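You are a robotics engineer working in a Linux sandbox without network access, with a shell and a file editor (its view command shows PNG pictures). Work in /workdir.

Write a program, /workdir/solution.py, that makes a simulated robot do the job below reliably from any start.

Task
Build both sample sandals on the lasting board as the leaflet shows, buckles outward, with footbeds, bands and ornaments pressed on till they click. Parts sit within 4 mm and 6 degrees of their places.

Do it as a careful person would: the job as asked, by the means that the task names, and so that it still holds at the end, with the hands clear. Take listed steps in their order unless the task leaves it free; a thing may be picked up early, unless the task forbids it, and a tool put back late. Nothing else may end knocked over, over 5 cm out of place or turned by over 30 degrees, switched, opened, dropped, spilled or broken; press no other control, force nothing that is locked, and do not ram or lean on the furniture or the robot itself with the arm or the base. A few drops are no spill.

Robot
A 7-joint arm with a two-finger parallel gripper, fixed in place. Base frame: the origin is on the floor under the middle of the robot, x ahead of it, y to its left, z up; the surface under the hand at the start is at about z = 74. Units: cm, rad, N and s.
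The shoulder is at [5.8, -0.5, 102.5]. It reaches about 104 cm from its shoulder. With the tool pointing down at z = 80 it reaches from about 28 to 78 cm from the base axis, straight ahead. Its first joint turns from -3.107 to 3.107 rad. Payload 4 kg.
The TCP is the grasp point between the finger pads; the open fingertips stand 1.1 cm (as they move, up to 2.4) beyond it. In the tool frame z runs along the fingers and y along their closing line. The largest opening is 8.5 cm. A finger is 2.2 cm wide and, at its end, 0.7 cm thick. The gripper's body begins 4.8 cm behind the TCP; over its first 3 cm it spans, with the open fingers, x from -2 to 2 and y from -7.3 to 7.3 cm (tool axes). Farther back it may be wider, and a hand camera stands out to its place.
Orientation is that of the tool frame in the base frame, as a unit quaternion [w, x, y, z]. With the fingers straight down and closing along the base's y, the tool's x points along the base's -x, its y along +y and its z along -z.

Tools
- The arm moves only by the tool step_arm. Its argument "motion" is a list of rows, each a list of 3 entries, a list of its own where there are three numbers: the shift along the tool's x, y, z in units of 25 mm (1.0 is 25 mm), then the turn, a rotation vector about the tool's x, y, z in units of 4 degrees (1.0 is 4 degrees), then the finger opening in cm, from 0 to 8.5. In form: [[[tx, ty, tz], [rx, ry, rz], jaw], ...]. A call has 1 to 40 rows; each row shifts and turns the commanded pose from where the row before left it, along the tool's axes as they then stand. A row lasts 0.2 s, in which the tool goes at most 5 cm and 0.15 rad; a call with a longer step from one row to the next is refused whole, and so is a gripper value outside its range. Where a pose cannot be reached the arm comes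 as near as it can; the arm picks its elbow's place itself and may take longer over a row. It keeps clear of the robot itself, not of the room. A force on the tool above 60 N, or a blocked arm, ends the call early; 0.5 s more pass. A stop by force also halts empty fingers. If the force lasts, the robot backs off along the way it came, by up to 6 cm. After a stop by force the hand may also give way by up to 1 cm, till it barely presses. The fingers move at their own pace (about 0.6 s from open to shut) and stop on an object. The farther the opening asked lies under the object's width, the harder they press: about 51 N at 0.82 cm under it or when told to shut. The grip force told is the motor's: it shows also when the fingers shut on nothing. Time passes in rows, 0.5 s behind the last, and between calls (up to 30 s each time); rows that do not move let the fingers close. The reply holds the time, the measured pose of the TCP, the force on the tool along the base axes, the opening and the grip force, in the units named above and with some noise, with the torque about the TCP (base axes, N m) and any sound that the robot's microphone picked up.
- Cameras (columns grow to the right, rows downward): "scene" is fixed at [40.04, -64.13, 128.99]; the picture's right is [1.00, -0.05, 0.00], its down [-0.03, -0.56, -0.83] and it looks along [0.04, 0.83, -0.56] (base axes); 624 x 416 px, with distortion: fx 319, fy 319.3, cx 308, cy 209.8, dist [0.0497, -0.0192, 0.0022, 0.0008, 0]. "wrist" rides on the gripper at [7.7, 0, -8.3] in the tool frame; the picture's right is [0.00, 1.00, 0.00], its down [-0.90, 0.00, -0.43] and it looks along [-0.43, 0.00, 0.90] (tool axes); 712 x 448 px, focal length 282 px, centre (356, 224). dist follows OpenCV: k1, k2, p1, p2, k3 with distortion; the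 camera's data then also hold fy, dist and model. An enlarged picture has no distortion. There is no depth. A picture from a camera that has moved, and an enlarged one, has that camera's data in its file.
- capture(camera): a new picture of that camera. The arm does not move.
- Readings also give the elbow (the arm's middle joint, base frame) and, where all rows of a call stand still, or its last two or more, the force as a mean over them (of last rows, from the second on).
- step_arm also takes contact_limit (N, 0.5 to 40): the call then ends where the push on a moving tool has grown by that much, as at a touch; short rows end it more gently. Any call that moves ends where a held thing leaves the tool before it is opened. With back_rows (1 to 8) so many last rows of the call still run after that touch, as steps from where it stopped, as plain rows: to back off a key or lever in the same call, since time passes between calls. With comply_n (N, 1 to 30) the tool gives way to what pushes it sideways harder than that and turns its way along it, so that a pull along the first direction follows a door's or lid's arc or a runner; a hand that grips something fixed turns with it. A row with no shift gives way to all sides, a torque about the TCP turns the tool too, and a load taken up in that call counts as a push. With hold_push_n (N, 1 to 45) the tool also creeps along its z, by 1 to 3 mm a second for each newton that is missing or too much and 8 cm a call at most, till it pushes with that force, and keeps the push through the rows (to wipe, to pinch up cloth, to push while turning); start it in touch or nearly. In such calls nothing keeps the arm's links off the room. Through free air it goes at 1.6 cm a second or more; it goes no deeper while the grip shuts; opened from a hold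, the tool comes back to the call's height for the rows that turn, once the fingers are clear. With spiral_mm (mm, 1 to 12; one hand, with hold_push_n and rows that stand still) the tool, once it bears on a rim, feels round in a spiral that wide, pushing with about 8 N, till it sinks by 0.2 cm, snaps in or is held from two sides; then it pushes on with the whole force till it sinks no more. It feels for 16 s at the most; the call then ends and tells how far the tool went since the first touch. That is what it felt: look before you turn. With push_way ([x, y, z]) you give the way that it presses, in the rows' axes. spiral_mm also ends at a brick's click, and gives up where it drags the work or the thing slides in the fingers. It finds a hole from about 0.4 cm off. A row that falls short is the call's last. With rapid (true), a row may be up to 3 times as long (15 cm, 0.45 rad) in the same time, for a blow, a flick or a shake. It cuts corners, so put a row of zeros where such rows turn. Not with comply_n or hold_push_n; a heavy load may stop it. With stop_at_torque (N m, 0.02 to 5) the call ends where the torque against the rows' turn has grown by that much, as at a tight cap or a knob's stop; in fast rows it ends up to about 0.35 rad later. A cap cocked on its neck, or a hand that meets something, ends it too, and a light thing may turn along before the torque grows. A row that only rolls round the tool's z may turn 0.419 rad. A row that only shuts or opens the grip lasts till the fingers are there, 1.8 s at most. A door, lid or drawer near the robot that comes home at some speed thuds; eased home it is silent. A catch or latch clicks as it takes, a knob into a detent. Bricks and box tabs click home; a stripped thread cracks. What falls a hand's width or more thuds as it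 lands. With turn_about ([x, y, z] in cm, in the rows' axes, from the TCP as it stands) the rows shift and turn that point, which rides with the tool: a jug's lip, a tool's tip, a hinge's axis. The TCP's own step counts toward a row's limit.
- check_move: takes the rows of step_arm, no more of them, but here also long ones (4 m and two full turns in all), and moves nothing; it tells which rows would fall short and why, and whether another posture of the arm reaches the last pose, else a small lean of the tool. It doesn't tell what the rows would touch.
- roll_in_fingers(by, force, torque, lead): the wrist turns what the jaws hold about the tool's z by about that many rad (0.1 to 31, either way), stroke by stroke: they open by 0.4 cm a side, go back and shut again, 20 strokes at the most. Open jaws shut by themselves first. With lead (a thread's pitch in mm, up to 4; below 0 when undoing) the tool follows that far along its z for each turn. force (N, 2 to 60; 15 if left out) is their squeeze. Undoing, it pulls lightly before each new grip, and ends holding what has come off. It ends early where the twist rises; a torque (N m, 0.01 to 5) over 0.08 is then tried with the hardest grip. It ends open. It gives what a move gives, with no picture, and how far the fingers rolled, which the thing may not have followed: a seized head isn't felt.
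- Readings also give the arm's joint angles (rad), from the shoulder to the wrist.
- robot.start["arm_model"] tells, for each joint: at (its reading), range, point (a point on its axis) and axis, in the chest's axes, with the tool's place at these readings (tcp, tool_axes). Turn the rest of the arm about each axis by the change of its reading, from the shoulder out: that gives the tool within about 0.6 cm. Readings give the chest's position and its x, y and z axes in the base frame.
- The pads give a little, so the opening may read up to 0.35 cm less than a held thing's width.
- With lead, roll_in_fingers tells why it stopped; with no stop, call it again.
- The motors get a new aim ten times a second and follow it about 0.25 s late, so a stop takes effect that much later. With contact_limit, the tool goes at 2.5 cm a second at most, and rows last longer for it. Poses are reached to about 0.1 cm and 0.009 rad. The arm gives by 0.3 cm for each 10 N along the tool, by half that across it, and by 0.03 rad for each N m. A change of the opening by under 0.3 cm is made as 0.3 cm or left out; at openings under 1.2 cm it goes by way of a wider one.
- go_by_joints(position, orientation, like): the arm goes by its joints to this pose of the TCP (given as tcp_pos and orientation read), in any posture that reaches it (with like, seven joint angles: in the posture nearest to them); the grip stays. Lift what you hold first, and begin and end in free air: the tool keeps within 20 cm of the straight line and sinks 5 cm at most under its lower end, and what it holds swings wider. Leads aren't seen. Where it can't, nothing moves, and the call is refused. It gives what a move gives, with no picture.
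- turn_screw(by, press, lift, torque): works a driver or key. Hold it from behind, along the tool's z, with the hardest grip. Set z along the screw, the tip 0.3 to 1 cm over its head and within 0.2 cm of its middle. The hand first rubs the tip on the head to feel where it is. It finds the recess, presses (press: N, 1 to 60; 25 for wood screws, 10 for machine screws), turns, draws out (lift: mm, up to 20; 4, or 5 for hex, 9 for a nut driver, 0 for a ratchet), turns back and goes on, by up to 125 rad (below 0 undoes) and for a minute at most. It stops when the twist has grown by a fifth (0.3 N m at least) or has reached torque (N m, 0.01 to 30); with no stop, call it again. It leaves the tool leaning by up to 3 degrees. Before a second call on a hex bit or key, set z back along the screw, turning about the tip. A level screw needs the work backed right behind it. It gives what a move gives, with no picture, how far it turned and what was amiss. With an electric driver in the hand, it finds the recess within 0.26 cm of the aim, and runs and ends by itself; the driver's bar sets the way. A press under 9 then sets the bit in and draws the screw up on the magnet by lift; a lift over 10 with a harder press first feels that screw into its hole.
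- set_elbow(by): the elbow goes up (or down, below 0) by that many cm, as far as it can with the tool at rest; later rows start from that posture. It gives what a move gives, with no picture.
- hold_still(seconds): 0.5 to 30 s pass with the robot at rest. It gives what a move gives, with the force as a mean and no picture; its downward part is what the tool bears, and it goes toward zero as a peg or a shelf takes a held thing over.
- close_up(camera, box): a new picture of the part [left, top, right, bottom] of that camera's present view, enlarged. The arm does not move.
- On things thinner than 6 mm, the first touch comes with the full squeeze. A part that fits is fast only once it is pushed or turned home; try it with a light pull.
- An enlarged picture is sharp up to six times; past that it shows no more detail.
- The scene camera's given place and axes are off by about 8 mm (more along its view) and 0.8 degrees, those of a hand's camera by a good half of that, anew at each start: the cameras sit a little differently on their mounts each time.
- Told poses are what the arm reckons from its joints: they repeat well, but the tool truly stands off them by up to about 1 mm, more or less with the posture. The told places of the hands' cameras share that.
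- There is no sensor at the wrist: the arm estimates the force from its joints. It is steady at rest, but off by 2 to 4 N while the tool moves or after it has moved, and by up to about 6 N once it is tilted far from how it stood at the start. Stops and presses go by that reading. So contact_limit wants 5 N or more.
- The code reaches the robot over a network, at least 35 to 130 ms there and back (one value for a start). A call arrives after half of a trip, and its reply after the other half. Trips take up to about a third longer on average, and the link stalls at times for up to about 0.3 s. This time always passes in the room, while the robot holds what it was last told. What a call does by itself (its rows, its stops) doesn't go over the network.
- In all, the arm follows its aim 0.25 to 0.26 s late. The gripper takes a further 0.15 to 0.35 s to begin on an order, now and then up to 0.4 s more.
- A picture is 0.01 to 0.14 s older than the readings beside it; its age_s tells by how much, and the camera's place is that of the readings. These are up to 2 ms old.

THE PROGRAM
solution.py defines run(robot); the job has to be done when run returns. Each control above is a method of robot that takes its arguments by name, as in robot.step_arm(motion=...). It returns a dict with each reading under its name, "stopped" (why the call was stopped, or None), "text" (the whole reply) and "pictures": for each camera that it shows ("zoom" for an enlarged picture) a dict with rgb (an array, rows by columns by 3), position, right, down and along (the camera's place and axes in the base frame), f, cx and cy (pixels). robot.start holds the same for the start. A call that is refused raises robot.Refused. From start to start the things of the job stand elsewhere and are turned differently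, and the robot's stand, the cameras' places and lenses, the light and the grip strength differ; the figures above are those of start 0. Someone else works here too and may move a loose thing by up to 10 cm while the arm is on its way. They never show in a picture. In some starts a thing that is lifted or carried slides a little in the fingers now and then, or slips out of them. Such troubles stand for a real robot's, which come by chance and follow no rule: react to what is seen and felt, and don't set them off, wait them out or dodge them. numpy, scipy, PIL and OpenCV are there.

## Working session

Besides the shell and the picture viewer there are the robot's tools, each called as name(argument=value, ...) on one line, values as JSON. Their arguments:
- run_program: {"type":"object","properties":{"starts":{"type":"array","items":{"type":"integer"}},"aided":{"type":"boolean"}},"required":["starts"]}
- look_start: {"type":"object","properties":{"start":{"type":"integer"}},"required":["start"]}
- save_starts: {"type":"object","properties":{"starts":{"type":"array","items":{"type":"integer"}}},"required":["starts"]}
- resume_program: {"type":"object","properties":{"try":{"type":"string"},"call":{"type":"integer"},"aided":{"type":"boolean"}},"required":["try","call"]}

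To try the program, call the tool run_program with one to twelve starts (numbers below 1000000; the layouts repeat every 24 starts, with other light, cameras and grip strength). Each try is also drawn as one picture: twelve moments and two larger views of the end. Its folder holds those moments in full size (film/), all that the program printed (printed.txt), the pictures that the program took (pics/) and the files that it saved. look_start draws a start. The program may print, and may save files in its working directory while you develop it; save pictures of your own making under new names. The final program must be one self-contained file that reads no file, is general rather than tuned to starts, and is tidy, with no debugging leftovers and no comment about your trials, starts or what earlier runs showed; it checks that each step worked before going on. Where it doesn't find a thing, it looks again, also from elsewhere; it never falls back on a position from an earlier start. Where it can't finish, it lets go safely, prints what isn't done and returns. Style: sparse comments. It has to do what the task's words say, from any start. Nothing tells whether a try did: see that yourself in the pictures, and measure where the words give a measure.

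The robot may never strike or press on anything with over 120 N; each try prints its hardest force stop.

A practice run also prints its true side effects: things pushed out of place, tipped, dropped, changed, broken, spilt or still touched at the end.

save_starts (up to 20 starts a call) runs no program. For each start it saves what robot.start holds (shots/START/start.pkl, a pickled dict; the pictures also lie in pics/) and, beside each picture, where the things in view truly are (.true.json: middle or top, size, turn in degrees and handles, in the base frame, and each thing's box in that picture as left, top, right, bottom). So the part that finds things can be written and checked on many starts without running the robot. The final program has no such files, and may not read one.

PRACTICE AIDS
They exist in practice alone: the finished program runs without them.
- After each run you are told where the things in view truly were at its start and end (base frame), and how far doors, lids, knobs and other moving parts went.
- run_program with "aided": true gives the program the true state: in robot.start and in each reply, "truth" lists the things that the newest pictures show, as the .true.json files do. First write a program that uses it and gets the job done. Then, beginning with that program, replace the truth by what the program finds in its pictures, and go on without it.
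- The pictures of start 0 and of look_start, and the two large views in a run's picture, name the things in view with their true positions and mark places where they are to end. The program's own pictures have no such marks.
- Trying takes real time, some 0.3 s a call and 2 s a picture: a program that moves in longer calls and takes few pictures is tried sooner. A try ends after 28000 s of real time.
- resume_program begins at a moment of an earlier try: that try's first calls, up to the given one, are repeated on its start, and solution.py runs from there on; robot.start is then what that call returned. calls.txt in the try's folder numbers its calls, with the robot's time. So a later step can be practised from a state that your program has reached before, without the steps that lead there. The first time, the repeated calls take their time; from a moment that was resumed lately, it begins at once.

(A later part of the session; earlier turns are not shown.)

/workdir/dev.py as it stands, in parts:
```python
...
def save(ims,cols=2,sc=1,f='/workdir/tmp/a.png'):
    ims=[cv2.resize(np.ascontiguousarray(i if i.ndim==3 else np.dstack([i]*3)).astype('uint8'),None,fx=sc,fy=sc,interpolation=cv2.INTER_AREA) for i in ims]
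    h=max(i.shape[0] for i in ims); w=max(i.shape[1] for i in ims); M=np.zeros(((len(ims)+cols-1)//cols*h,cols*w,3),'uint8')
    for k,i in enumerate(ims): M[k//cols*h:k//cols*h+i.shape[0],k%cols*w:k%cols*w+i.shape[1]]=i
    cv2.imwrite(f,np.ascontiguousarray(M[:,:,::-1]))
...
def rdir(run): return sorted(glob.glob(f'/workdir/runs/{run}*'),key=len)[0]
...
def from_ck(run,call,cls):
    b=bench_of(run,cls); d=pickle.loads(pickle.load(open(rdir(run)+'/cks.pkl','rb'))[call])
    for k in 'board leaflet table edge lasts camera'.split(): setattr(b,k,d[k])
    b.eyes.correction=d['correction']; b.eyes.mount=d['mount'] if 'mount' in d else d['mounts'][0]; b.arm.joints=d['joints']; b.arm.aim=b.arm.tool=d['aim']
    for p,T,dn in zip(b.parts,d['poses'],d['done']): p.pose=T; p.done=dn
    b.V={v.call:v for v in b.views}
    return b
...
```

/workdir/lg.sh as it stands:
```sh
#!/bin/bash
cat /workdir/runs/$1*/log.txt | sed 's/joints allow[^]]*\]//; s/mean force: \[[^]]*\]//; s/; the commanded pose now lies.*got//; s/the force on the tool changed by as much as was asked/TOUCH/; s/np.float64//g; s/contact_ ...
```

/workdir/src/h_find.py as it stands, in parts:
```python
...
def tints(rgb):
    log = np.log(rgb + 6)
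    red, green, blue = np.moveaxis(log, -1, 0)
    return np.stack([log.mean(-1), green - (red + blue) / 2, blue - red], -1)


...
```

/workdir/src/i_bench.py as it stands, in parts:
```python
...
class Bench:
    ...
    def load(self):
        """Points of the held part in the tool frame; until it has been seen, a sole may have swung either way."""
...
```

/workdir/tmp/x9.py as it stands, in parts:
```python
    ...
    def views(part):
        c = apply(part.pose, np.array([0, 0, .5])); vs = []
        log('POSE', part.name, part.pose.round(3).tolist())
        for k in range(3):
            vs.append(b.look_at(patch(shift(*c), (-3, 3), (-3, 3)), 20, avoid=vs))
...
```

```bash
cd /workdir && cat src/i_bench.py
```

```text
# ---------------------------------------------------------------- the bench

LEAFLET_BEFORE_BOARD = 20.8
LAST_HEIGHT, TALLEST = 8.0, 27.0
SWING = 0.45


def patch(T, xs, ys):
    """Points over a rectangle of the plane of T."""
    return apply(T, grid(np.linspace(*xs, 5), np.linspace(*ys, 5), (0,)))


def clumps(points, size):
    """Splits points into groups no bigger than size."""
    while len(points) > 15:
        end = points[np.linalg.norm(points - points.mean(0), axis=1).argmax()]
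        near = np.linalg.norm(points - end, axis=1) < size
        yield points[near]
        points = points[~near]


def narrow_end(points):
    """The heading in which a long patch of centred points tapers."""
    axis = np.linalg.eigh(points.T @ points)[1][:, -1]
    return heading(axis * np.sum((points @ axis) ** 3))


class Bench:
    """Keeps track of what lies where, and moves the arm between it."""

    def __init__(self, robot):
        self.arm = Arm(robot)
        self.eyes = Eyes(self.arm)
        self.camera = np.array(robot.start['pictures']['scene']['position'])
        self.parts, self.board_shape, self.last_shape = make_parts(), board_shape(), last_shape()
        self.small_parts = [part for part in self.parts if part.kind not in THICKNESS]
        self.board = self.leaflet = self.table = self.edge = None
        self.lasts, self.trail = [], []
        self.in_hand = self.held = self.grasp = self.width = self.picked_at = None
        self.grip_seen = False

    def room(self, without=None):
        if self.edge is None:
            return Room(self.camera, self.leaflet, TABLE + (TALLEST if self.leaflet is None else LAST_HEIGHT))
        room = Room(self.camera, self.leaflet)
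        room.heights[drawn([(hull_of((self.edge[:, None] + circle(12)).reshape(-1, 2)) + EXTENT) / CELL],
                           room.heights.shape) == 0] = TABLE + TALLEST
        room.add(self.board_shape, self.board)
        for place in self.lasts:
            room.add(self.last_shape, shift(z=1) @ place, 1.0)
        for part in self.parts:
            if part not in (without, self.in_hand) and part.pose is not None:
                room.add(part.shape, part.pose)
        return room

    def load(self):
        """Points of the held part in the tool frame; until it has been seen, a sole may have swung either way."""
        if self.in_hand is None:
            return None
        swings = (-SWING, 0, SWING) if self.in_hand.kind in THICKNESS and not self.grip_seen else (0,)
        pinch = shift(z=fingertip(self.arm.gap))
        return np.vstack([apply(pinch @ pose(turn(Y, swing)) @ inv(pinch) @ self.held, self.in_hand.points)
                          for swing in swings])

    def go(self, target):
        arm = self.arm
        for joints in self.room().route(arm.joints, joints_for(target)[0], arm.gap, self.load(), self.trail[-2:]):
            self.trail.append(arm.joints)
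            if arm.swing(joints):
                raise Trouble(f'the arm stopped on its way: {arm.stopped}')

    def look_at(self, points, distance, **wishes):
        self.go(self.eyes.viewpoint(self.room(), points, distance, **wishes))
        return self.eyes.look(points)

    def chart(self, view, middle, half, scale):
        return Chart(view, Room(self.camera, self.leaflet), self.table, np.r_[middle[:2], TABLE + 1], half, scale)

    def find_board(self):
        self.arm.glide(shift(z=max(2, TABLE + TALLEST + 9 - self.arm.tool[2, 3])) @ self.arm.tool, OPEN)
        start = heading(self.arm.tool[:3, 3] - SHOULDER)
        ways = np.r_[np.clip(start, -2.4, 0.6), np.arange(1.2, -2.8, -0.5)]
        for way in [ways[0], *sorted(ways[1:], key=lambda other: abs(other - start))]:
            with contextlib.suppress(Trouble):
                view = self.look_at(patch(planar(*SHOULDER[:2], way), (45, 80), (-40, 40)), 48, yaw=way)
                self.table = table_tint([view])
                self.board = spot_board(self.chart(view, view.camera[:3, 3], 60, 2), self.board_shape)
                if self.board is not None:
                    self.board = planar(*self.board[:2, 3], heading(self.board[:, 0]))
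                    return
        raise Trouble('the lasting board was not found')

    def find_leaflet(self, views):
        """Searches for the leaflet's edges ever more widely before the board, if need be from other sides."""
        shape, before_board = leaflet_shape(), self.board @ shift(-LEAFLET_BEFORE_BOARD)
        for _ in range(3):
            best = None, 0
            for play, angle in ((1.5, 0.03), (5, 0.12), (11, 0.25)):
                with contextlib.suppress(Trouble):
                    best = max(best, fit_level(views, shape, before_board, play, angle), key=lambda found: found[1])
                if best[1] > 0.7:
                    break
            log('leaflet', show(best[0]), round(best[1], 2))  #DEV
            if best[1] > 0.5:
                self.leaflet = best[0]
                return
            views = [self.look_at(patch(self.board, (-32, 8), (-26, 26)), 52, avoid=views)]
        raise Trouble('the leaflet was not found')

    def calibrate(self, views):
        for yaw, distance in ((0, 24), (1.6, 27), (-1.6, 27), (2.5, 30)):
            views.append(self.look_at(patch(self.board @ shift(z=BOARD_TOP), (-13, 13), (-11, 11)), distance,
                                      yaw=heading(self.board[:, 0]) + yaw))
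        for play in (1.5, 0.25):
            fits = [fit_any_height(view, self.board_shape, self.board, play) for view in views]
            good = [(view, place) for view, (place, share) in zip(views, fits) if share > 0.6]
            if len(good) < 3:
                raise Trouble('the lasting board was not seen well enough')
            self.board = self.eyes.calibrate([view for view, _ in good], self.board_shape, [place for _, place in good])
            for view in views:
                view.camera = view.told @ self.eyes.correction

    def carry_along(self, move, side=None):
        """Notes that one sandal, or else the board with both, is seen to have moved."""
        for part in self.parts:
            if part.done and side in (None, part.side):
                part.pose = move @ part.pose
        if side is None:
            self.board = move @ self.board

    def check_board(self):
        """Looks whether the board has been pushed; returns the view."""
        view = self.look_at(patch(self.board, (-18, 22), (-20, 20)), 42)
        for play, angle in ((0.5, 0.02), (4, 0.15), (11, 0.4)):
            place, share = fit_level([view], self.board_shape, self.board, play, angle, self.around(None))
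            log('board', tw(inv(self.board) @ place), round(share, 2))  #DEV
            if share > 0.6:
                if apart(place, self.board)[0] > 0.3 or apart(place, self.board)[1] > 0.02:
                    self.carry_along(place @ inv(self.board))
                break
        return view

    def overview(self, across):
        return self.look_at(patch(self.board, (-40, 26), (across - 21, across + 21)), 48)

    def get_bearings(self):
        self.find_board()
        middle = self.look_at(patch(self.board, (-26, 14), (-24, 24)), 48)
        self.find_leaflet([middle])
        sides = [self.overview(across) for across in (-38, 38)]
        self.calibrate([middle])
        views = [middle, *sides]
        for view in views:
            view.camera = view.told @ self.eyes.correction
        self.find_leaflet(views)
        self.map_table(views)
        self.sweep(views)
        checkpoint(self, 'survey')  #DEV

    def survey(self):
        if self.edge is not None: return  #DEV
        for tries_left in (2, 1, 0):
            try:
                return self.get_bearings()
            except Trouble:
                if not tries_left:
                    raise

    def map_table(self, views):
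        """Finds the table's outline and the lasts on it."""
        charts = [self.chart(view, self.board[:3, 3], 80, 3) for view in views]
        bare = shrunk(np.any([chart.bare & (np.abs(chart.colours[..., 0]) < 0.6) for chart in charts], 0), 1)
        self.edge = hull_of(charts[0].points[max(charts[0].blobs(bare, 100), key=np.sum)])
        found = []
        for chart in charts:
            yellow = chart.seen & (chart.colours[..., 2] < -0.75) & (chart.colours[..., 1] > 0) & self.on_table(chart)
            for blob in chart.blobs(yellow, 30):
                middle = chart.points[blob].mean(0)
                poses = [planar(*middle[:2], narrow_end(chart.points[blob] - middle) + yaw)
                         for yaw in np.radians(range(-18, 19, 6))]
                found.append(chart.matches(blob, self.last_shape.hulls, poses, 1.0)[0])
        self.lasts = []
        for _, place in sorted(found, key=lambda match: -match[0]):
            if all(apart(place, other)[0] > 7 for other in self.lasts):
                self.lasts.append(place)

    def on_table(self, chart):
        return drawn([(self.edge - chart.origin) * chart.scale - 0.5], chart.seen.shape) > 0

    def unexplained(self, chart, margin):
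        """Where the chart shows the table, or something on it that is not yet known."""
        known = chart.mask(self.board_shape.hulls, self.board)
        for place in self.lasts:
            known |= swollen(chart.mask(self.last_shape.hulls, place), 0.4 * chart.scale)
        for part in self.parts:
            if part.pose is not None:
                known |= chart.mask(part.shape.hulls, part.pose)
        return chart.seen & self.on_table(chart) & ~swollen(known, margin * chart.scale)

    def lost(self, kinds):
        return [part for part in self.parts if part.pose is None and part.kind in kinds]

    def sweep(self, views, wanted=None):
        """Searches the views, and then the parts of the table that have been seen least, until no part is lost."""
        spots = grid(np.arange(-110, 110, 3.0), np.arange(-110, 110, 3.0), (TABLE + 1,))
        room = self.room()
        inside = drawn([(self.edge + EXTENT) / CELL], room.heights.shape)[tuple(cells(spots).T[::-1])] > 0
        spots = spots[inside & (room.to_leaflet(spots) > 1) & (np.linalg.norm(spots - SHOULDER, axis=1) < 106)]
        near = np.linalg.norm(spots[:, None] - spots, axis=2) < 17
        doubt, fresh, tried = np.ones(len(spots)), views, []
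        for _ in range(8):
            self.search(fresh)
            for view in fresh:
                if wanted and (wanted.pose is None or wanted.upset):
                    self.retrieve(wanted, view, tried)
            if all(part.pose is not None for part in self.parts):
                return
            for view in fresh:
                doubt[np.all([in_sight(view, room, spots + way) for way in grid((-2, 2), (-2, 2), (0,))], 0)] *= 0.1
            chosen = near[(near @ doubt).argmax()]
            chosen = chosen & (doubt > 0.5 * doubt[chosen].max())
            doubt[chosen] *= 0.5
            views, fresh = [*views], []
            with contextlib.suppress(Trouble):
                fresh.append(self.look_at(spots[chosen], 40, avoid=views))
            views += fresh

    def search(self, views):
        """Finds the lost parts that the views show, going closer for the small ones."""
        charts = [self.chart(view, view.camera[:3, 3], 1.2 * (view.camera[2, 3] - TABLE), 2.5) for view in views]
        for part in self.lost(THICKNESS):
            twins = [other for other in self.parts if part.base and other.base and other.kind in THICKNESS
                     and other.side == part.side and other is not part]
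            part.pose = max((spot_sole(chart, self.unexplained(chart, 0), part, *twins) for chart in charts),
                            key=lambda found: found[0], default=(0, None))[1]
        places = []
        for view in views:
            chart = self.chart(view, view.camera[:3, 3], 1.1 * (view.camera[2, 3] - TABLE), 5)
            odd = self.unexplained(chart, 0.7) & ~chart.bare & shrunk(self.on_table(chart), 4)
            for blob in chart.blobs(swollen(odd, 1), 2.5, 70):
                for points in clumps(chart.points[blob & odd], 8.5):
                    place = (points.min(0) + points.max(0)) / 2
                    places.append((unit(view.camera[:3, 3] - place)[2], place, points))
        left = []
        for _, place, points in sorted(places, key=lambda found: -found[0]):
            if all(np.linalg.norm(place - other) > 2.5 for other, _ in left):
                left.append((place, points))
        while left and self.lost([*BANDS, *ORNAMENTS]):
            place, points = left.pop(np.argmin([np.linalg.norm(other - self.arm.tool[:3, 3]) for other, _ in left]))
            if not self.accounted_for(points):
                with contextlib.suppress(Trouble):
                    self.examine(place, np.linalg.norm(points - place, axis=1).max() + 2.5)

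    def accounted_for(self, points):
        known = [apply(part.pose, part.points) for part in self.small_parts if part.pose is not None]
        return bool(known) and (KDTree(np.vstack(known)[:, :2]).query(points[:, :2])[0] < 1.5).mean() > 0.8

    def examine(self, place, radius):
        """Looks closely at a place and notes the small parts there."""
        self.go(self.eyes.viewpoint(self.hands_high(), patch(shift(*place), *[(-radius, radius)] * 2), 27))
        chart = self.chart(self.eyes.look(patch(shift(*place), *[(-radius, radius)] * 2)), place, radius + 1, 10)
        for _ in range(3):
            evidence = self.unexplained(chart, 0.1) & ~chart.bare
            blobs = chart.blobs(swollen(self.unexplained(chart, 0.5) & evidence, 2), 3.5)
            middles = [(chart.points[blob].min(0) + chart.points[blob].max(0)) / 2 for blob in blobs]
            for middle in sorted(middles, key=lambda other: np.linalg.norm(other - place)):
                if np.linalg.norm(middle - place) < radius - 1.5:
                    part, T, share = identify(chart, evidence, middle, self.small_parts)
                    log('identify', part and part.name, show(T), round(share, 2))  #DEV
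                    if part is not None and not part.done and (part.pose is None or share > 0.72):
                        part.pose, part.upset = T, part.upset and share < 0.9
                        break
            else:
                return

    def clues(self, view, part, middle, half, scale):
        things = [(self.board_shape, self.board, BOARD_TINT), *((self.last_shape, T, LAST_TINT) for T in self.lasts)]
        things += [(other.shape, other.pose, tint_of(other if other.kind in THICKNESS else part))
                   for other in self.parts if other.pose is not None and other is not part]
        chart = self.chart(view, middle, half, scale)
        chart.seen &= self.on_table(chart)
        return Clues(chart, part, things)

    def retrieve(self, part, view, tried):
        """Looks from several sides at what may be the part in the view, however and on whatever that lies."""
        eye = view.camera[:3, 3]
        peaks = self.clues(view, part, eye, 1.1 * (eye[2] - TABLE), 6).peaks()
        peaks.sort(key=lambda peak: -peak[1] * np.exp(-np.linalg.norm(peak[0] - eye) / 40))
        log('peaks', *[(p[:2].round(1).tolist(), round(float(d), 2)) for p, d in peaks[:6]])  #DEV
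        limit = len(tried) + 4
        for place, _ in peaks:
            if len(tried) < limit and all(np.linalg.norm(place - other) > 3 for other in tried):
                tried.append(place)
                with contextlib.suppress(Trouble):
                    part.pose, part.upset = self.study(part, place), False
                    return

    def study(self, part, place, seat=None):
        """The pose of a part that may lie any way round near the place. On its seat it need not stand out."""
        radius, clues = part.size / 2 + 3.5, []
        while len(clues) < 4:
            area = patch(shift(*place[:2], self.ground().height(place) + 1), *[(-radius, radius)] * 2)
            self.go(self.eyes.viewpoint(self.hands_high(), area, 20 + radius, avoid=[c.chart.view for c in clues]))
            clues.append(self.clues(self.eyes.look(area), part, place, radius + 4, 12))
            if len(clues) == 1 and seat is None:
                peaks = [peak for peak in clues[0].peaks() if np.linalg.norm(peak[0] - place) < radius]
                if not peaks:
                    raise Trouble('nothing like it is there')
                place = max(peaks, key=lambda peak: peak[1])[0]
        ground = self.ground(part)
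        if seat is None:
            guesses = likely_poses(clues, ground, part, meeting_point(clues, ground, part, place))
        else:
            guesses = [seat, *likely_poses(clues, ground, part, apply(seat, part.shape.points.mean(0)) + part.depth * Z)]
        found, share = spot_fallen([c.chart.view for c in clues], ground, part, guesses, self.around(part))
        log('study', part.name, place.round(2).tolist(), [c.chart.view.call for c in clues], show(found), round(share, 2))  #DEV
        checkpoint(self, 'study')  #DEV
        if share < 0.58:
            raise Trouble('it is something else')
        return found

    def around(self, part):
        """The parts already on the sandals, which may hide this one."""
        return [(other.shape, other.pose) for other in self.parts if other.done and other is not part]

    def ground(self, without=None):
        """What a part can lie on: the table, the board and the soles, each a little smaller than it is."""
        room = Room(self.camera)
        room.add(self.board_shape, self.board, 0)
        for part in self.parts:
            if part.kind in THICKNESS and part.pose is not None and part is not without:
                room.add(part.shape, part.pose, 0)
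        room.heights = cv2.erode(room.heights, np.ones((5, 5)))
        return room

    def hands_high(self):
        """The room as it is while some parts may stand anywhere."""
        room = self.room()
        room.heights[room.heights < TABLE + TALLEST] += 6
        return room
```

```bash
cd /workdir && cat > tmp/v58.py <<'E'
exec(open('dev.py').read())
b=from_ck('041_start58',sorted(pickle.load(open(rdir('041_start58')+'/cks.pkl','rb')))[0],Builder)
print(sorted(pickle.load(open(rdir('041_start58')+'/cks.pkl','rb'))))
print(b.table, [v.call for v in b.views][:40])
save([v.rgb for v in b.views[:12]],3,.7)
E
python tmp/v58.py; ./lg.sh 041_start58 | head -80
```

```text
[123, 142, 161, 240, 260, 279, 303, 395, 423, 454, 518, 531, 563, 606, 619, 649, 685, 698, 733, 785]
[ 4.267  0.162 -0.103] [3, 5, 7, 9, 11, 13, 15, 17, 19, 21, 23, 25, 27, 29, 31, 33, 35, 37, 39, 41, 43, 45, 47, 50, 52, 54, 56, 58, 60, 62, 64, 66, 68, 70, 72, 75, 77, 79, 81, 83]
[1]  s 6  [50.56, -19.87, 110.06] F [-1.1, -0.1, 0.1] gap 8.53 0.0  
[1]     swing [-0.03, 0.46, 0.69, 1.16, -0.29, 1.61, -2.49] -> [-0.4, 0.53, -0.0, 0.91, 0.02, 1.53, -0.12] [58.8, -23.1, 112.5]
[3] view 0
[3]     swing [-0.4, 0.53, 0.02, 0.91, 0.0, 1.53, -0.11] -> [0.5, 0.15, 0.0, 1.55, 0.18, 1.14, -0.55] [49.3, 18.1, 111.1]
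[5] view 1
[5] leaflet (45.87,17.83,74.00 y89.7 t0.0) 0.96
[5]     swing [0.47, 0.15, -0.04, 1.55, 0.19, 1.14, -0.56] -> [0.04, 0.55, 0.0, 0.96, 0.35, 1.64, -1.59] [59.5, -8.3, 111.1]
[7] view 2
[7]     swing [0.04, 0.55, -0.01, 0.96, 0.36, 1.64, -1.59] -> [0.81, 0.63, 0.0, 0.9, 0.01, 1.09, -0.03] [55.7, 51.7, 110.8]
[9] view 3
[9]     swing [0.8, 0.63, -0.02, 0.9, 0.03, 1.09, -0.03] -> [0.3, 0.63, 0.0, 1.54, 0.02, 0.62, -0.05] [64.9, 17.5, 89.5]
[11] view 4
[11]     swing [0.29, 0.63, 0.0, 1.54, 0.01, 0.61, -0.04] -> [0.12, 0.82, 0.0, 0.98, -0.18, 1.32, 1.49] [66.9, 12.8, 93.5]
[13] view 5
[13]     swing [0.12, 0.82, -0.01, 0.97, -0.17, 1.33, 1.49] -> [0.45, 1.02, 0.0, 0.57, 0.16, 1.63, -2.01] [66.7, 23.6, 93.5]
[15] view 6
[15]     swing [0.46, 1.02, 0.05, 0.57, 0.11, 1.63, -1.99] -> [0.25, 0.96, 0.0, 0.63, -0.12, 1.68, 2.36] [65.2, 19.2, 95.4]
[17] view 7
[17] leaflet (46.18,18.06,74.00 y90.0 t0.0) 0.83
[17]     swing [0.25, 0.97, -0.01, 0.62, -0.11, 1.68, 2.36] -> [0.2, 1.13, 0.0, 0.67, -0.46, 1.87, 2.4] [56.0, 23.7, 89.9]
[19] view 8
[19] identify right concho (50.17,25.25,74.00 y89.9 t0.0) 0.79
[19] identify None None 0
[19]     swing [0.19, 1.13, -0.04, 0.67, -0.43, 1.87, 2.38] -> [0.49, 1.02, 0.0, 0.59, -0.12, 1.65, 2.39] [60.3, 32.8, 92.5]
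[21] view 9
[21] identify None None 0
[21]     swing [0.48, 1.03, -0.02, 0.58, -0.1, 1.66, 2.38] -> [0.55, 1.07, 0.0, 0.48, -0.13, 1.71, 2.32] [59.2, 37.0, 92.5]
[23] view 10
[23] identify None None 0
[23]     swing [0.54, 1.08, -0.03, 0.46, -0.1, 1.72, 2.31] -> [0.62, 1.14, 0.0, 0.35, -0.16, 1.73, 1.97] [57.8, 43.2, 92.5]
[25] view 11
[25] identify None None 0
[25]     swing [0.62, 1.13, -0.01, 0.37, -0.14, 1.72, 1.98] -> [0.76, 1.08, 0.0, 0.47, -0.15, 1.68, 2.11] [50.3, 48.9, 92.5]
[27] view 12
[27] identify None None 0
[27]     swing [0.75, 1.08, -0.05, 0.47, -0.11, 1.68, 2.1] -> [0.39, 1.06, 0.0, 0.68, -0.46, 1.11, 1.07] [72.7, 40.4, 90.9]
[29] view 13
[29] identify left buckle band (71.11,43.95,74.00 y-151.4 t0.0) 0.5
[29] identify None None 0
[29]     swing [0.38, 1.06, -0.0, 0.69, -0.46, 1.11, 1.08] -> [0.57, 1.2, 0.0, 0.5, -0.4, 0.84, 0.65] [75.1, 55.5, 89.9]
[31] view 14
[31] identify None None 0
[31]     swing [0.58, 1.2, 0.02, 0.49, -0.43, 0.85, 0.66] -> [0.63, 1.2, 0.0, 0.5, -0.15, 0.75, 0.23] [77.1, 55.3, 89.9]
[33] view 15
[33] identify None None 0
[33]     swing [0.62, 1.2, 0.0, 0.51, -0.16, 0.74, 0.24] -> [0.72, 1.28, 0.0, 0.32, -0.06, 0.84, 0.09] [74.0, 61.3, 89.9]
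[35] view 16
[35] identify None None 0
[35]     swing [0.73, 1.27, 0.06, 0.35, -0.13, 0.83, 0.11] -> [0.67, 1.15, 0.0, 0.79, -0.27, 0.35, 0.33] [76.0, 58.8, 88.4]
[37] view 17
[37] identify None None 0
[37]     swing [0.66, 1.16, -0.01, 0.78, -0.26, 0.36, 0.33] -> [0.73, 1.18, 0.0, 0.73, -0.12, 0.37, 0.15] [74.0, 62.4, 88.4]
[39] view 18
[39] identify None None 0
[39]     swing [0.72, 1.18, 0.0, 0.72, -0.14, 0.38, 0.18] -> [0.82, 1.28, 0.0, 0.32, 0.03, 0.84, -0.04] [69.1, 66.4, 89.9]
[41] view 19
[41] identify None None 0
[41]     swing [0.82, 1.28, 0.04, 0.32, -0.01, 0.84, -0.04] -> [0.88, 1.11, 0.0, 0.88, 0.26, 0.29, -0.31] [65.0, 68.1, 88.4]
[43] view 20
[43] identify None None 0
[43]     swing [0.89, 1.11, 0.02, 0.88, 0.2, 0.29, -0.27] -> [0.82, 1.26, 0.0, 0.55, 0.05, 0.47, -0.06] [71.2, 68.2, 88.4]
[45] view 21
[45] identify None None 0
[45]     swing [0.81, 1.26, -0.03, 0.54, 0.1, 0.48, -0.09] -> [1.28, 0.87, 0.0, 1.09, 0.19, 0.68, -0.35] [31.0, 72.1, 90.9]
[47] view 22
[47]     swing [1.28, 0.87, -0.0, 1.09, 0.2, 0.68, -0.36] -> [0.7, 0.71, -0.0, 1.31, 0.2, 0.86, -0.94] [57.7, 37.8, 91.2]
[48]     swing [0.71, 0.71, 0.02, 1.32, 0.18, 0.86, -0.92] -> [0.12, 0.55, 0.0, 1.53, 0.2, 1.05, -1.53] [56.5, 0.9, 92.5]
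[50] view 23
[50] identify None None 0
[50]     swing [0.1, 0.55, -0.02, 1.53, 0.21, 1.04, -1.53] -> [0.04, 0.63, 0.0, 1.39, 0.19, 1.09, -1.43] [60.3, -3.2, 92.5]
[52] view 24
[52] identify None None 0
[52]     swing [0.03, 0.63, -0.01, 1.39, 0.2, 1.1, -1.44] -> [-0.19, 0.76, -0.0, 1.13, 0.17, 1.18, -1.17] [65.2, -16.5, 92.5]
[54] view 25
[54] identify None None 0
[54]     swing [-0.19, 0.76, 0.0, 1.12, 0.16, 1.18, -1.17] -> [-0.18, 0.83, -0.0, 0.99, 0.14, 1.21, -0.91] [69.2, -15.9, 92.5]
[56] view 26
[56] identify None None 0
[56]     swing [-0.18, 0.84, 0.01, 0.98, 0.13, 1.22, -0.9] -> [-0.14, 0.95, -0.0, 0.82, 0.23, 1.1, -0.72] [77.9, -16.6, 91.5]
[58] view 27
```

View /workdir/tmp/a.png

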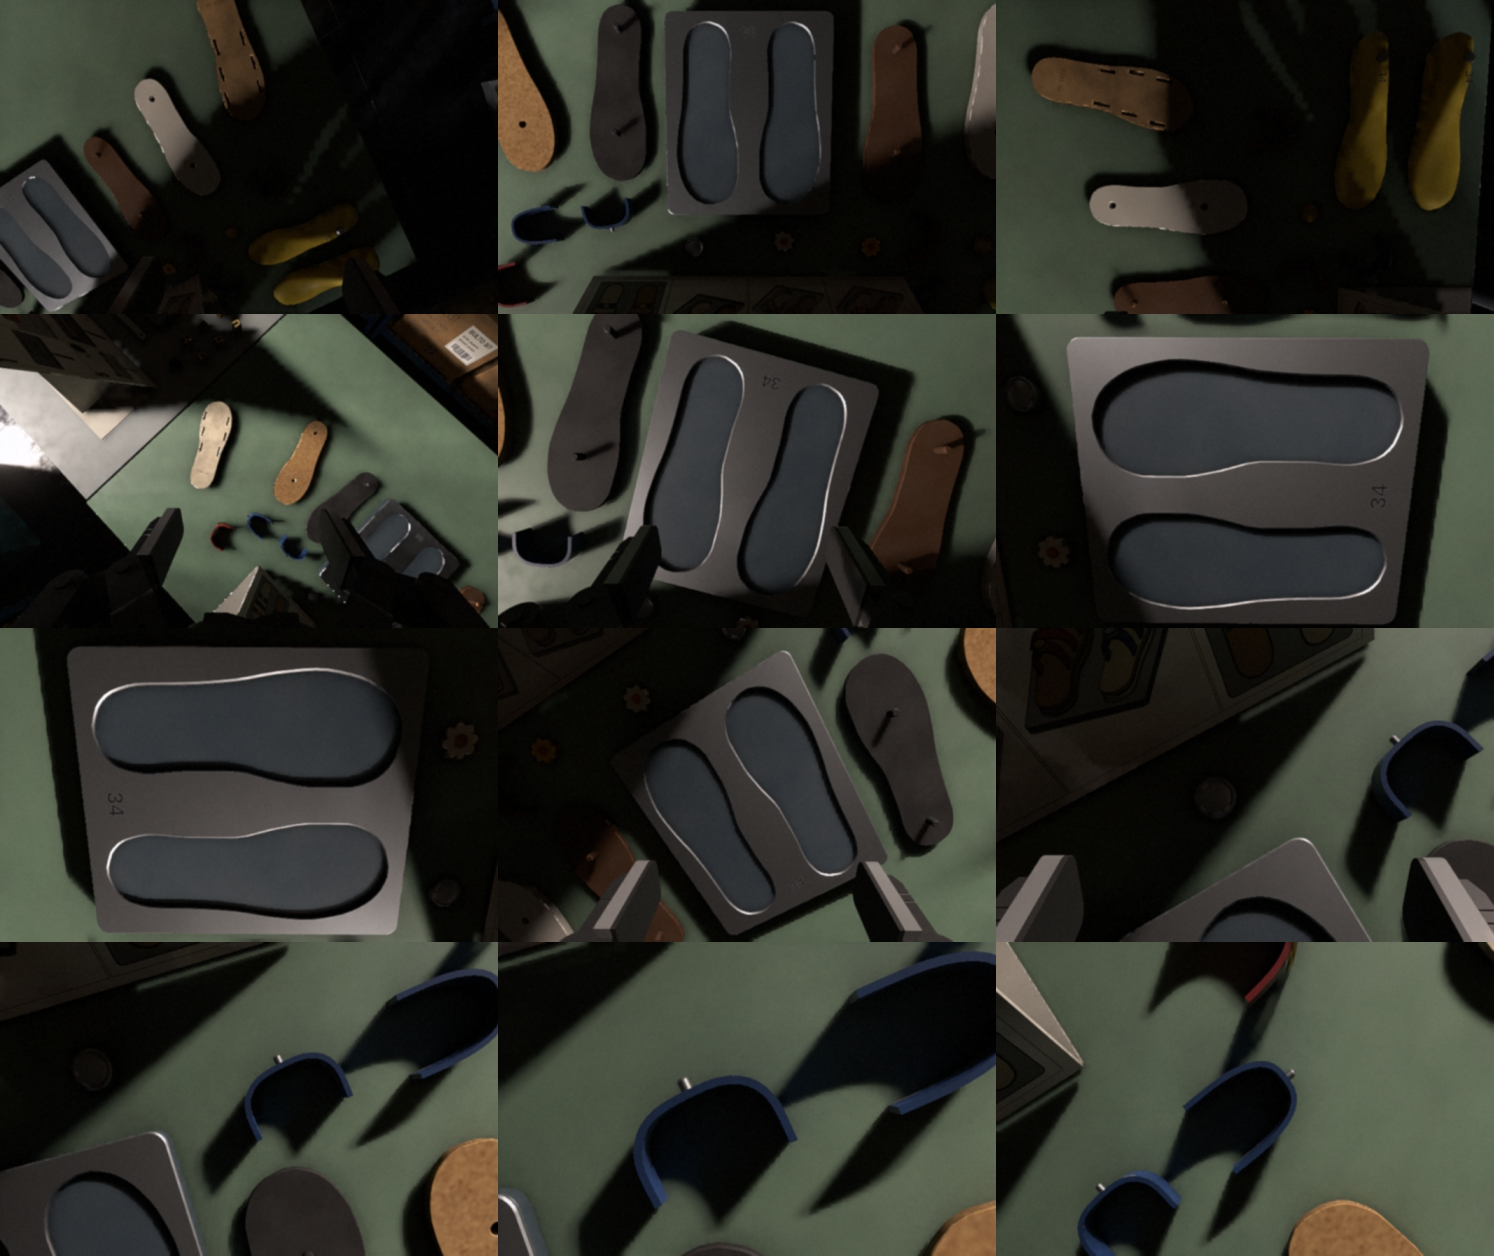

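```bash
cd /workdir && cat > tmp/v58.py <<'E'
exec(open('dev.py').read())
b=from_ck('041_start58',123,Builder)
ims=[]
for c in (5,7,19,23,27):
    v=b.V[c]
    ims.append(255*(np.clip(v.rgb,0,255)/255)**.4)
v=b.V[19]
for (x,y) in ((100,300),(200,250),(400,100),(500,200),(310,240),(580,300),(620,210)):
    p=v.rgb[y-6:y+6,x-6:x+6].reshape(-1,3); print((x,y),p.mean(0),p.std(0),tints(p).mean(0)-b.table,tints(p).std(0))
v=b.V[7]
for (x,y) in ((300,200),(400,380),(600,380),(100,20),(450,306)):
    p=v.rgb[y-4:y+4,x-4:x+4].reshape(-1,3); print((x,y),p.mean(0),p.std(0),tints(p).mean(0)-b.table,tints(p).std(0))
v=b.V[5]
for (x,y) in ((300,380),(408,345),(532,350),(282,350),(640,330),(20,250)):
    p=v.rgb[y-4:y+4,x-4:x+4].reshape(-1,3); print((x,y),p.mean(0),p.std(0),tints(p).mean(0)-b.table,tints(p).std(0))
save(ims,2,1)
E
python tmp/v58.py; cat src/c_view.py; ls runs/041_start58/pics | head -5; cat runs/041_start58/pics/005*.json
```

```text
(100, 300) [6.299 6.368 2.757] [1.061 1.171 0.981] [-1.874  0.014 -0.239] [0.089 0.045 0.08 ]
(200, 250) [6.618 6.104 2.611] [0.89  0.743 0.859] [-1.876 -0.011 -0.282] [0.067 0.059 0.08 ]
(400, 100) [26.931 28.972 22.847] [11.655 12.592 10.859] [-0.888 -0.034 -0.043] [0.466 0.027 0.055]
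(500, 200) [82.208 88.924 73.84 ] [0.985 1.001 1.058] [ 0.204 -0.039  0.003] [0.011 0.007 0.009]
(310, 240) [15.778 13.139 10.097] [1.288 1.052 1.18 ] [-1.332 -0.14  -0.2  ] [0.057 0.039 0.043]
(580, 300) [81.083 89.625 72.812] [1.507 1.369 1.419] [ 0.198 -0.019  0.003] [0.016 0.008 0.009]
(620, 210) [5.542 6.681 5.188] [0.849 0.925 0.957] [-1.803 -0.052  0.071] [0.07  0.043 0.069]
(300, 200) [3.719 3.891 1.531] [0.838 0.97  0.684] [-2.076 -0.018 -0.152] [0.082 0.061 0.074]
(400, 380) [3.734 4.297 2.281] [1.253 1.195 0.838] [-2.034 -0.025 -0.055] [0.111 0.055 0.095]
(600, 380) [4.984 5.047 2.141] [0.857 0.874 0.788] [-1.972 -0.006 -0.198] [0.073 0.066 0.075]
(100, 20) [40.    45.438 35.75 ] [1.075 1.073 1.118] [-0.434 -0.002  0.006] [0.022 0.011 0.018]
(450, 306) [15.031  7.766  1.109] [3.067 2.127 0.793] [-1.733 -0.047 -0.978] [0.128 0.062 0.086]
(300, 380) [3.375 2.844 1.297] [0.875 0.905 0.804] [-2.137 -0.096 -0.149] [0.094 0.07  0.072]
(408, 345) [11.344  2.922  1.109] [1.176 1.482 1.017] [-1.941 -0.388 -0.796] [0.113 0.083 0.097]
(532, 350) [14.969  4.531  0.703] [2.5   2.995 0.804] [-1.851 -0.312 -1.037] [0.16  0.176 0.072]
(282, 350) [13.344 11.375  8.906] [2.611 2.747 3.014] [-1.441 -0.137 -0.169] [0.161 0.04  0.086]
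(640, 330) [4.344 4.203 2.141] [0.988 1.003 1.029] [-2.021 -0.055 -0.14 ] [0.098 0.061 0.075]
(20, 250) [ 92.562 102.438  83.344] [2.324 2.474 2.063] [ 0.322 -0.018  0.005] [0.023 0.008 0.007]


# ---------------------------------------------------------------- seeing

def fingertip(gap):
    """How far the fingertips stand beyond the TCP."""
    return np.sqrt(5.7 ** 2 - (gap / 2 - 0.54) ** 2) - 3.23


def hand_boxes(gap):
    """Middles and half sizes of fingers, links and palm, in the tool frame."""
    tip, boxes = fingertip(gap), [[0, 0, -8.7, 2.0, 3.8, 3.4], [0, 0, -8.3, 1.3, 5.9 + gap / 6, 2.7]]
    for side in (-1, 1):
        boxes += [[0, side * (gap / 2 + 0.37), tip - 0.7, 1.1, 0.37, 0.7],
                  [0, side * (gap / 2 + 0.67), tip - 2.7, 1.1, 0.67, 1.3],
                  [0, side * (gap / 2 + 1.5), tip - 5.6, 2.0, 1.6, 1.7]]
    return np.array(boxes)


def behind_hand(eye, points, gap):
    rays = points - eye + 1e-9
    hidden = np.zeros(points.shape[:-1], bool)
    for box in hand_boxes(gap):
        a, b = ((box[:3] + s * (box[3:] + 0.15) - eye) / rays for s in (-1, 1))
        enter, leave = np.minimum(a, b).max(-1), np.maximum(a, b).min(-1)
        hidden |= (enter < leave) & (leave > 0) & (enter < 1)
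    return hidden


def told_camera(picture):
    u, _, vt = np.linalg.svd(np.column_stack([picture['right'], picture['down'], picture['along']]))
    return pose(u @ vt, picture['position'])


class View:
    """A picture of the wrist camera."""

    def __init__(self, picture, tool, mount, correction, gap):
        self.told, self.tool, self.gap = tool @ mount, tool, gap
        self.camera = self.told @ correction
        self.f, self.centre = picture['f'], np.array([picture['cx'], picture['cy']], float)
        self.rgb = cv2.GaussianBlur(np.asarray(picture['rgb'], np.float32), (0, 0), 0.7)
        self.size = np.array(self.rgb.shape[1::-1])

    def project(self, points, camera=None):
        camera = self.camera if camera is None else camera
        q = (points - camera[:3, 3]) @ camera[:3, :3]
        return self.f * q[..., :2] / np.maximum(q[..., 2:], 0.1) + self.centre

    def sample(self, pixels, image=None):
        at = (pixels - 0.5).astype(np.float32)
        return cv2.remap(self.rgb if image is None else image, at[..., 0], at[..., 1], cv2.INTER_LINEAR,
                         borderMode=cv2.BORDER_REPLICATE)

    def shows(self, points):
        """Which points are in the picture and not behind the hand."""
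        pixels = self.project(points)
        to_tool = inv(self.tool)
        return (((pixels > 4) & (pixels < self.size - 4)).all(-1)
                & ~behind_hand(apply(to_tool, self.camera[:3, 3]), apply(to_tool, points), self.gap))

    def visible_edges(self, shape, T, others=()):
        eye = apply(inv(T), self.camera[:3, 3]) - shape.points
        front_a, front_b = (shape.faces_a * eye).sum(1) > 0, (shape.faces_b * eye).sum(1) > 0
        index = np.flatnonzero(np.where(shape.smooth, front_a != front_b, front_a | front_b))
        points = apply(T, shape.points[index])
        shown = self.shows(points)
        index, points = index[shown], points[shown]
        rays = points[:, None] + unit(self.camera[:3, 3] - points)[:, None] * np.r_[0.1:8:0.12, 8:14:0.2][:, None]
        hidden = np.zeros(len(index), bool)
        for solid, place in [(shape, T), *others]:
            hidden |= solid.contains(apply(inv(place), rays)).any(1)
        return index[~hidden]


class Edges:
    """What a view shows across each visible edge sample of a shape near the pose T."""

    def __init__(self, view, shape, T, reach, others=()):
        self.view, self.index = view, view.visible_edges(shape, T, others)
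        if len(self.index) < 12:
            raise Trouble('too little of the thing is in view')
        self.points, self.marks = shape.points[self.index], shape.marks[self.index]
        world = apply(T, self.points)
        self.pixels = view.project(world)
        along = unit(view.project(world + 0.01 * shape.tangents[self.index] @ T[:3, :3].T) - self.pixels)
        self.normals = np.c_[along[:, 1], -along[:, 0]]
        self.scale = view.f / np.linalg.norm(world.mean(0) - view.camera[:3, 3])
        half = int(np.ceil(reach * self.scale)) + 4
        self.offsets = np.arange(-half, half + 0.1, 0.5)
        line = self.pixels[:, None] + self.offsets[:, None] * self.normals[:, None]
        colour = sum(view.sample(line + s * along[:, None]) for s in (-1.5, 0, 1.5)) / 3
        self.slope = np.linalg.norm(np.gradient(colour, 0.5, axis=1), axis=2)
        light = cv2.blur(colour.mean(2), (9, 1)) + 30
        self.strength = self.slope / light
        s = self.strength
        self.peaks = np.zeros(s.shape, bool)
        self.peaks[:, 1:-1] = ((self.slope[:, 1:-1] >= self.slope[:, :-2]) & (self.slope[:, 1:-1] > self.slope[:, 2:])
                               & (s[:, 1:-1] > 0.035) & (self.slope[:, 1:-1] > 2.5))

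    def moved(self, T, camera=None):
        """How far each sample lies across its edge at another pose, in pixels."""
        return ((self.view.project(apply(T, self.points), camera) - self.pixels) * self.normals).sum(1)

    def scores(self, moves, blur):
        """Support by the picture for each row of moves."""
        ridge = np.where(self.peaks, self.strength / (self.strength + 0.06), 0).astype(np.float32)
        ridge = cv2.dilate(ridge, np.ones((1, 2 * int(blur * self.scale) + 1)))
        ridge = cv2.GaussianBlur(ridge, (0, 1), max(1.5, blur * self.scale), sigmaY=0.01)
        column = np.clip(np.round(2 * (moves - self.offsets[0])).astype(np.int32), 0, len(self.offsets) - 1)
        return ridge[np.arange(len(ridge)), column].sum(-1)

    def found(self, expected, spread):
        """The likeliest edge on each line, and its weight."""
        weight = self.strength / (self.strength + 0.15) * self.peaks
        weight = weight * np.exp(-0.5 * ((self.offsets - expected[:, None]) / spread) ** 2)
        row, j = np.arange(len(weight)), np.clip(weight.argmax(1), 1, len(self.offsets) - 2)
        a, b, c = (self.slope[row, j + k] for k in (-1, 0, 1))
        fine = np.clip((a - c) / (2 * (a - 2 * b + c) - 1e-6), -1, 1)
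        return self.offsets[j] + 0.5 * fine, weight[row, j]


def derivative(function, count):
    zero = function(np.zeros(count))
    return np.column_stack([(function(step) - zero) * 1e4 for step in np.eye(count) * 1e-4])


def fit(views, shape, guess, spread, frame=np.eye(4), others=(), search=True):
    """The pose that best matches the edges in the views, and the share of edges that were found.

    spread: how far the guess may be off along and about the axes of frame (given in the shape's axes).
    """
    spread, back = np.asarray(spread, float), inv(frame)
    lever = np.linalg.norm(apply(back, shape.points), axis=1).max()
    size = spread * [1, 1, 1, lever, lever, lever]
    free = np.argsort(-size)[:3]

    def at(v):
        return guess @ frame @ twist(v) @ back

    def slopes(edges, v):
        return derivative(lambda d: edges.moved(at(v + d)), 6)

    v = np.zeros(6)
    for share in (1.0, 0.25) if search else ():
        seen = [Edges(view, shape, at(v), share * size[free].sum(), others) for view in views]
        step = max(share * size.max() / 8, 0.03)
        trials = np.zeros((1, 6)) + grid(*(np.linspace(-1, 1, 2 * int(np.ceil(share * size[k] / step)) + 1)
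                                           * share * spread[k] for k in free)) @ np.eye(6)[free]
        score = sum(e.scores(trials.astype(np.float32) @ slopes(e, v).T.astype(np.float32), step) for e in seen)
        v = v + trials[np.argmax(score * (1 - 0.03 * (((v + trials) / spread) ** 2).sum(1)))]
    for reach in (0.12, 0.05):
        seen = [Edges(view, shape, at(v), 3 * reach, others) for view in views]
        for _ in range(5):
            H, g = np.diag(4 / spread ** 2), -4 * v / spread ** 2
            for e in seen:
                J, now = slopes(e, v), e.moved(at(v))
                target, weight = e.found(now, max(1.2, 0.6 * reach * e.scale))
                weight = weight / (1 + (target - now) ** 2) * 0.3
                H, g = H + J.T @ (J * weight[:, None]), g + J.T @ (weight * (target - now))
            v = v + np.linalg.solve(H, g)
    return at(v), support(views, shape, at(v), others)


def support(views, shape, T, others=(), marks=None):
    hits = []
    for view in views:
        e = Edges(view, shape, T, 0.1, others)
        target, weight = e.found(np.zeros(len(e.index)), 1.5)
        hit = (np.abs(target) < max(1.2, 0.04 * e.scale)) & (weight > 0.03)
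        hits.append(hit if marks is None else hit[e.marks == marks])
    hits = np.concatenate(hits)
    return hits.sum() / max(len(hits), 6)
000_scene.json
000_scene.png
000_wrist.json
000_wrist.png
004_zoom.jsoncat: 'runs/041_start58/pics/005*.json': No such file or directory
```

View /workdir/tmp/a.png

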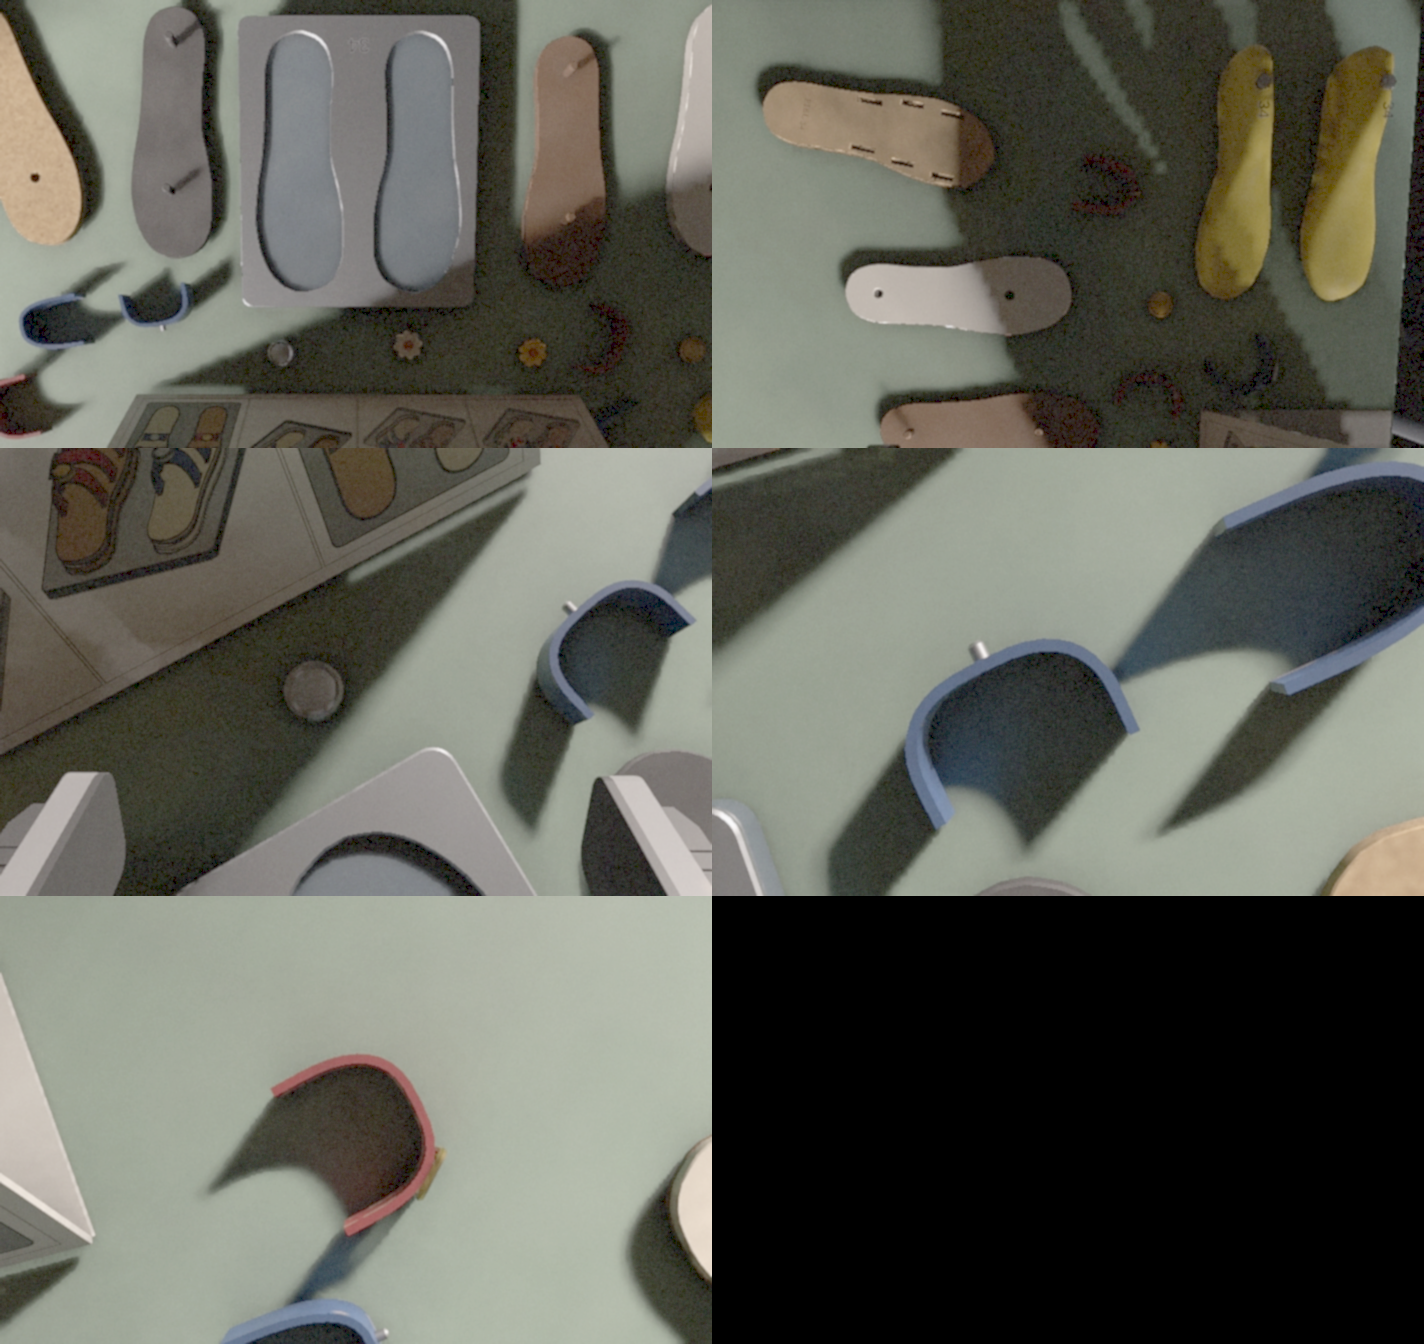

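save_starts(starts=[200,201,202,203,204,205,206,207,208,209,210,211,212,213,214,215,216,217,218,219])

```text
shots/200: start.pkl, pics/000_scene.true.json, pics/000_wrist.true.json
shots/201: start.pkl, pics/000_scene.true.json, pics/000_wrist.true.json
shots/202: start.pkl, pics/000_scene.true.json, pics/000_wrist.true.json
shots/203: start.pkl, pics/000_scene.true.json, pics/000_wrist.true.json
shots/204: start.pkl, pics/000_scene.true.json, pics/000_wrist.true.json
shots/205: start.pkl, pics/000_scene.true.json, pics/000_wrist.true.json
shots/206: start.pkl, pics/000_scene.true.json, pics/000_wrist.true.json
shots/207: start.pkl, pics/000_scene.true.json, pics/000_wrist.true.json
shots/208: start.pkl, pics/000_scene.true.json, pics/000_wrist.true.json
shots/209: start.pkl, pics/000_scene.true.json, pics/000_wrist.true.json
shots/210: start.pkl, pics/000_scene.true.json, pics/000_wrist.true.json
shots/211: start.pkl, pics/000_scene.true.json, pics/000_wrist.true.json
shots/212: start.pkl, pics/000_scene.true.json, pics/000_wrist.true.json
shots/213: start.pkl, pics/000_scene.true.json, pics/000_wrist.true.json
shots/214: start.pkl, pics/000_scene.true.json, pics/000_wrist.true.json
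shots/215: start.pkl, pics/000_scene.true.json, pics/000_wrist.true.json
shots/216: start.pkl, pics/000_scene.true.json, pics/000_wrist.true.json
shots/217: start.pkl, pics/000_scene.true.json, pics/000_wrist.true.json
shots/218: start.pkl, pics/000_scene.true.json, pics/000_wrist.true.json
shots/219: start.pkl, pics/000_scene.true.json, pics/000_wrist.true.json
```

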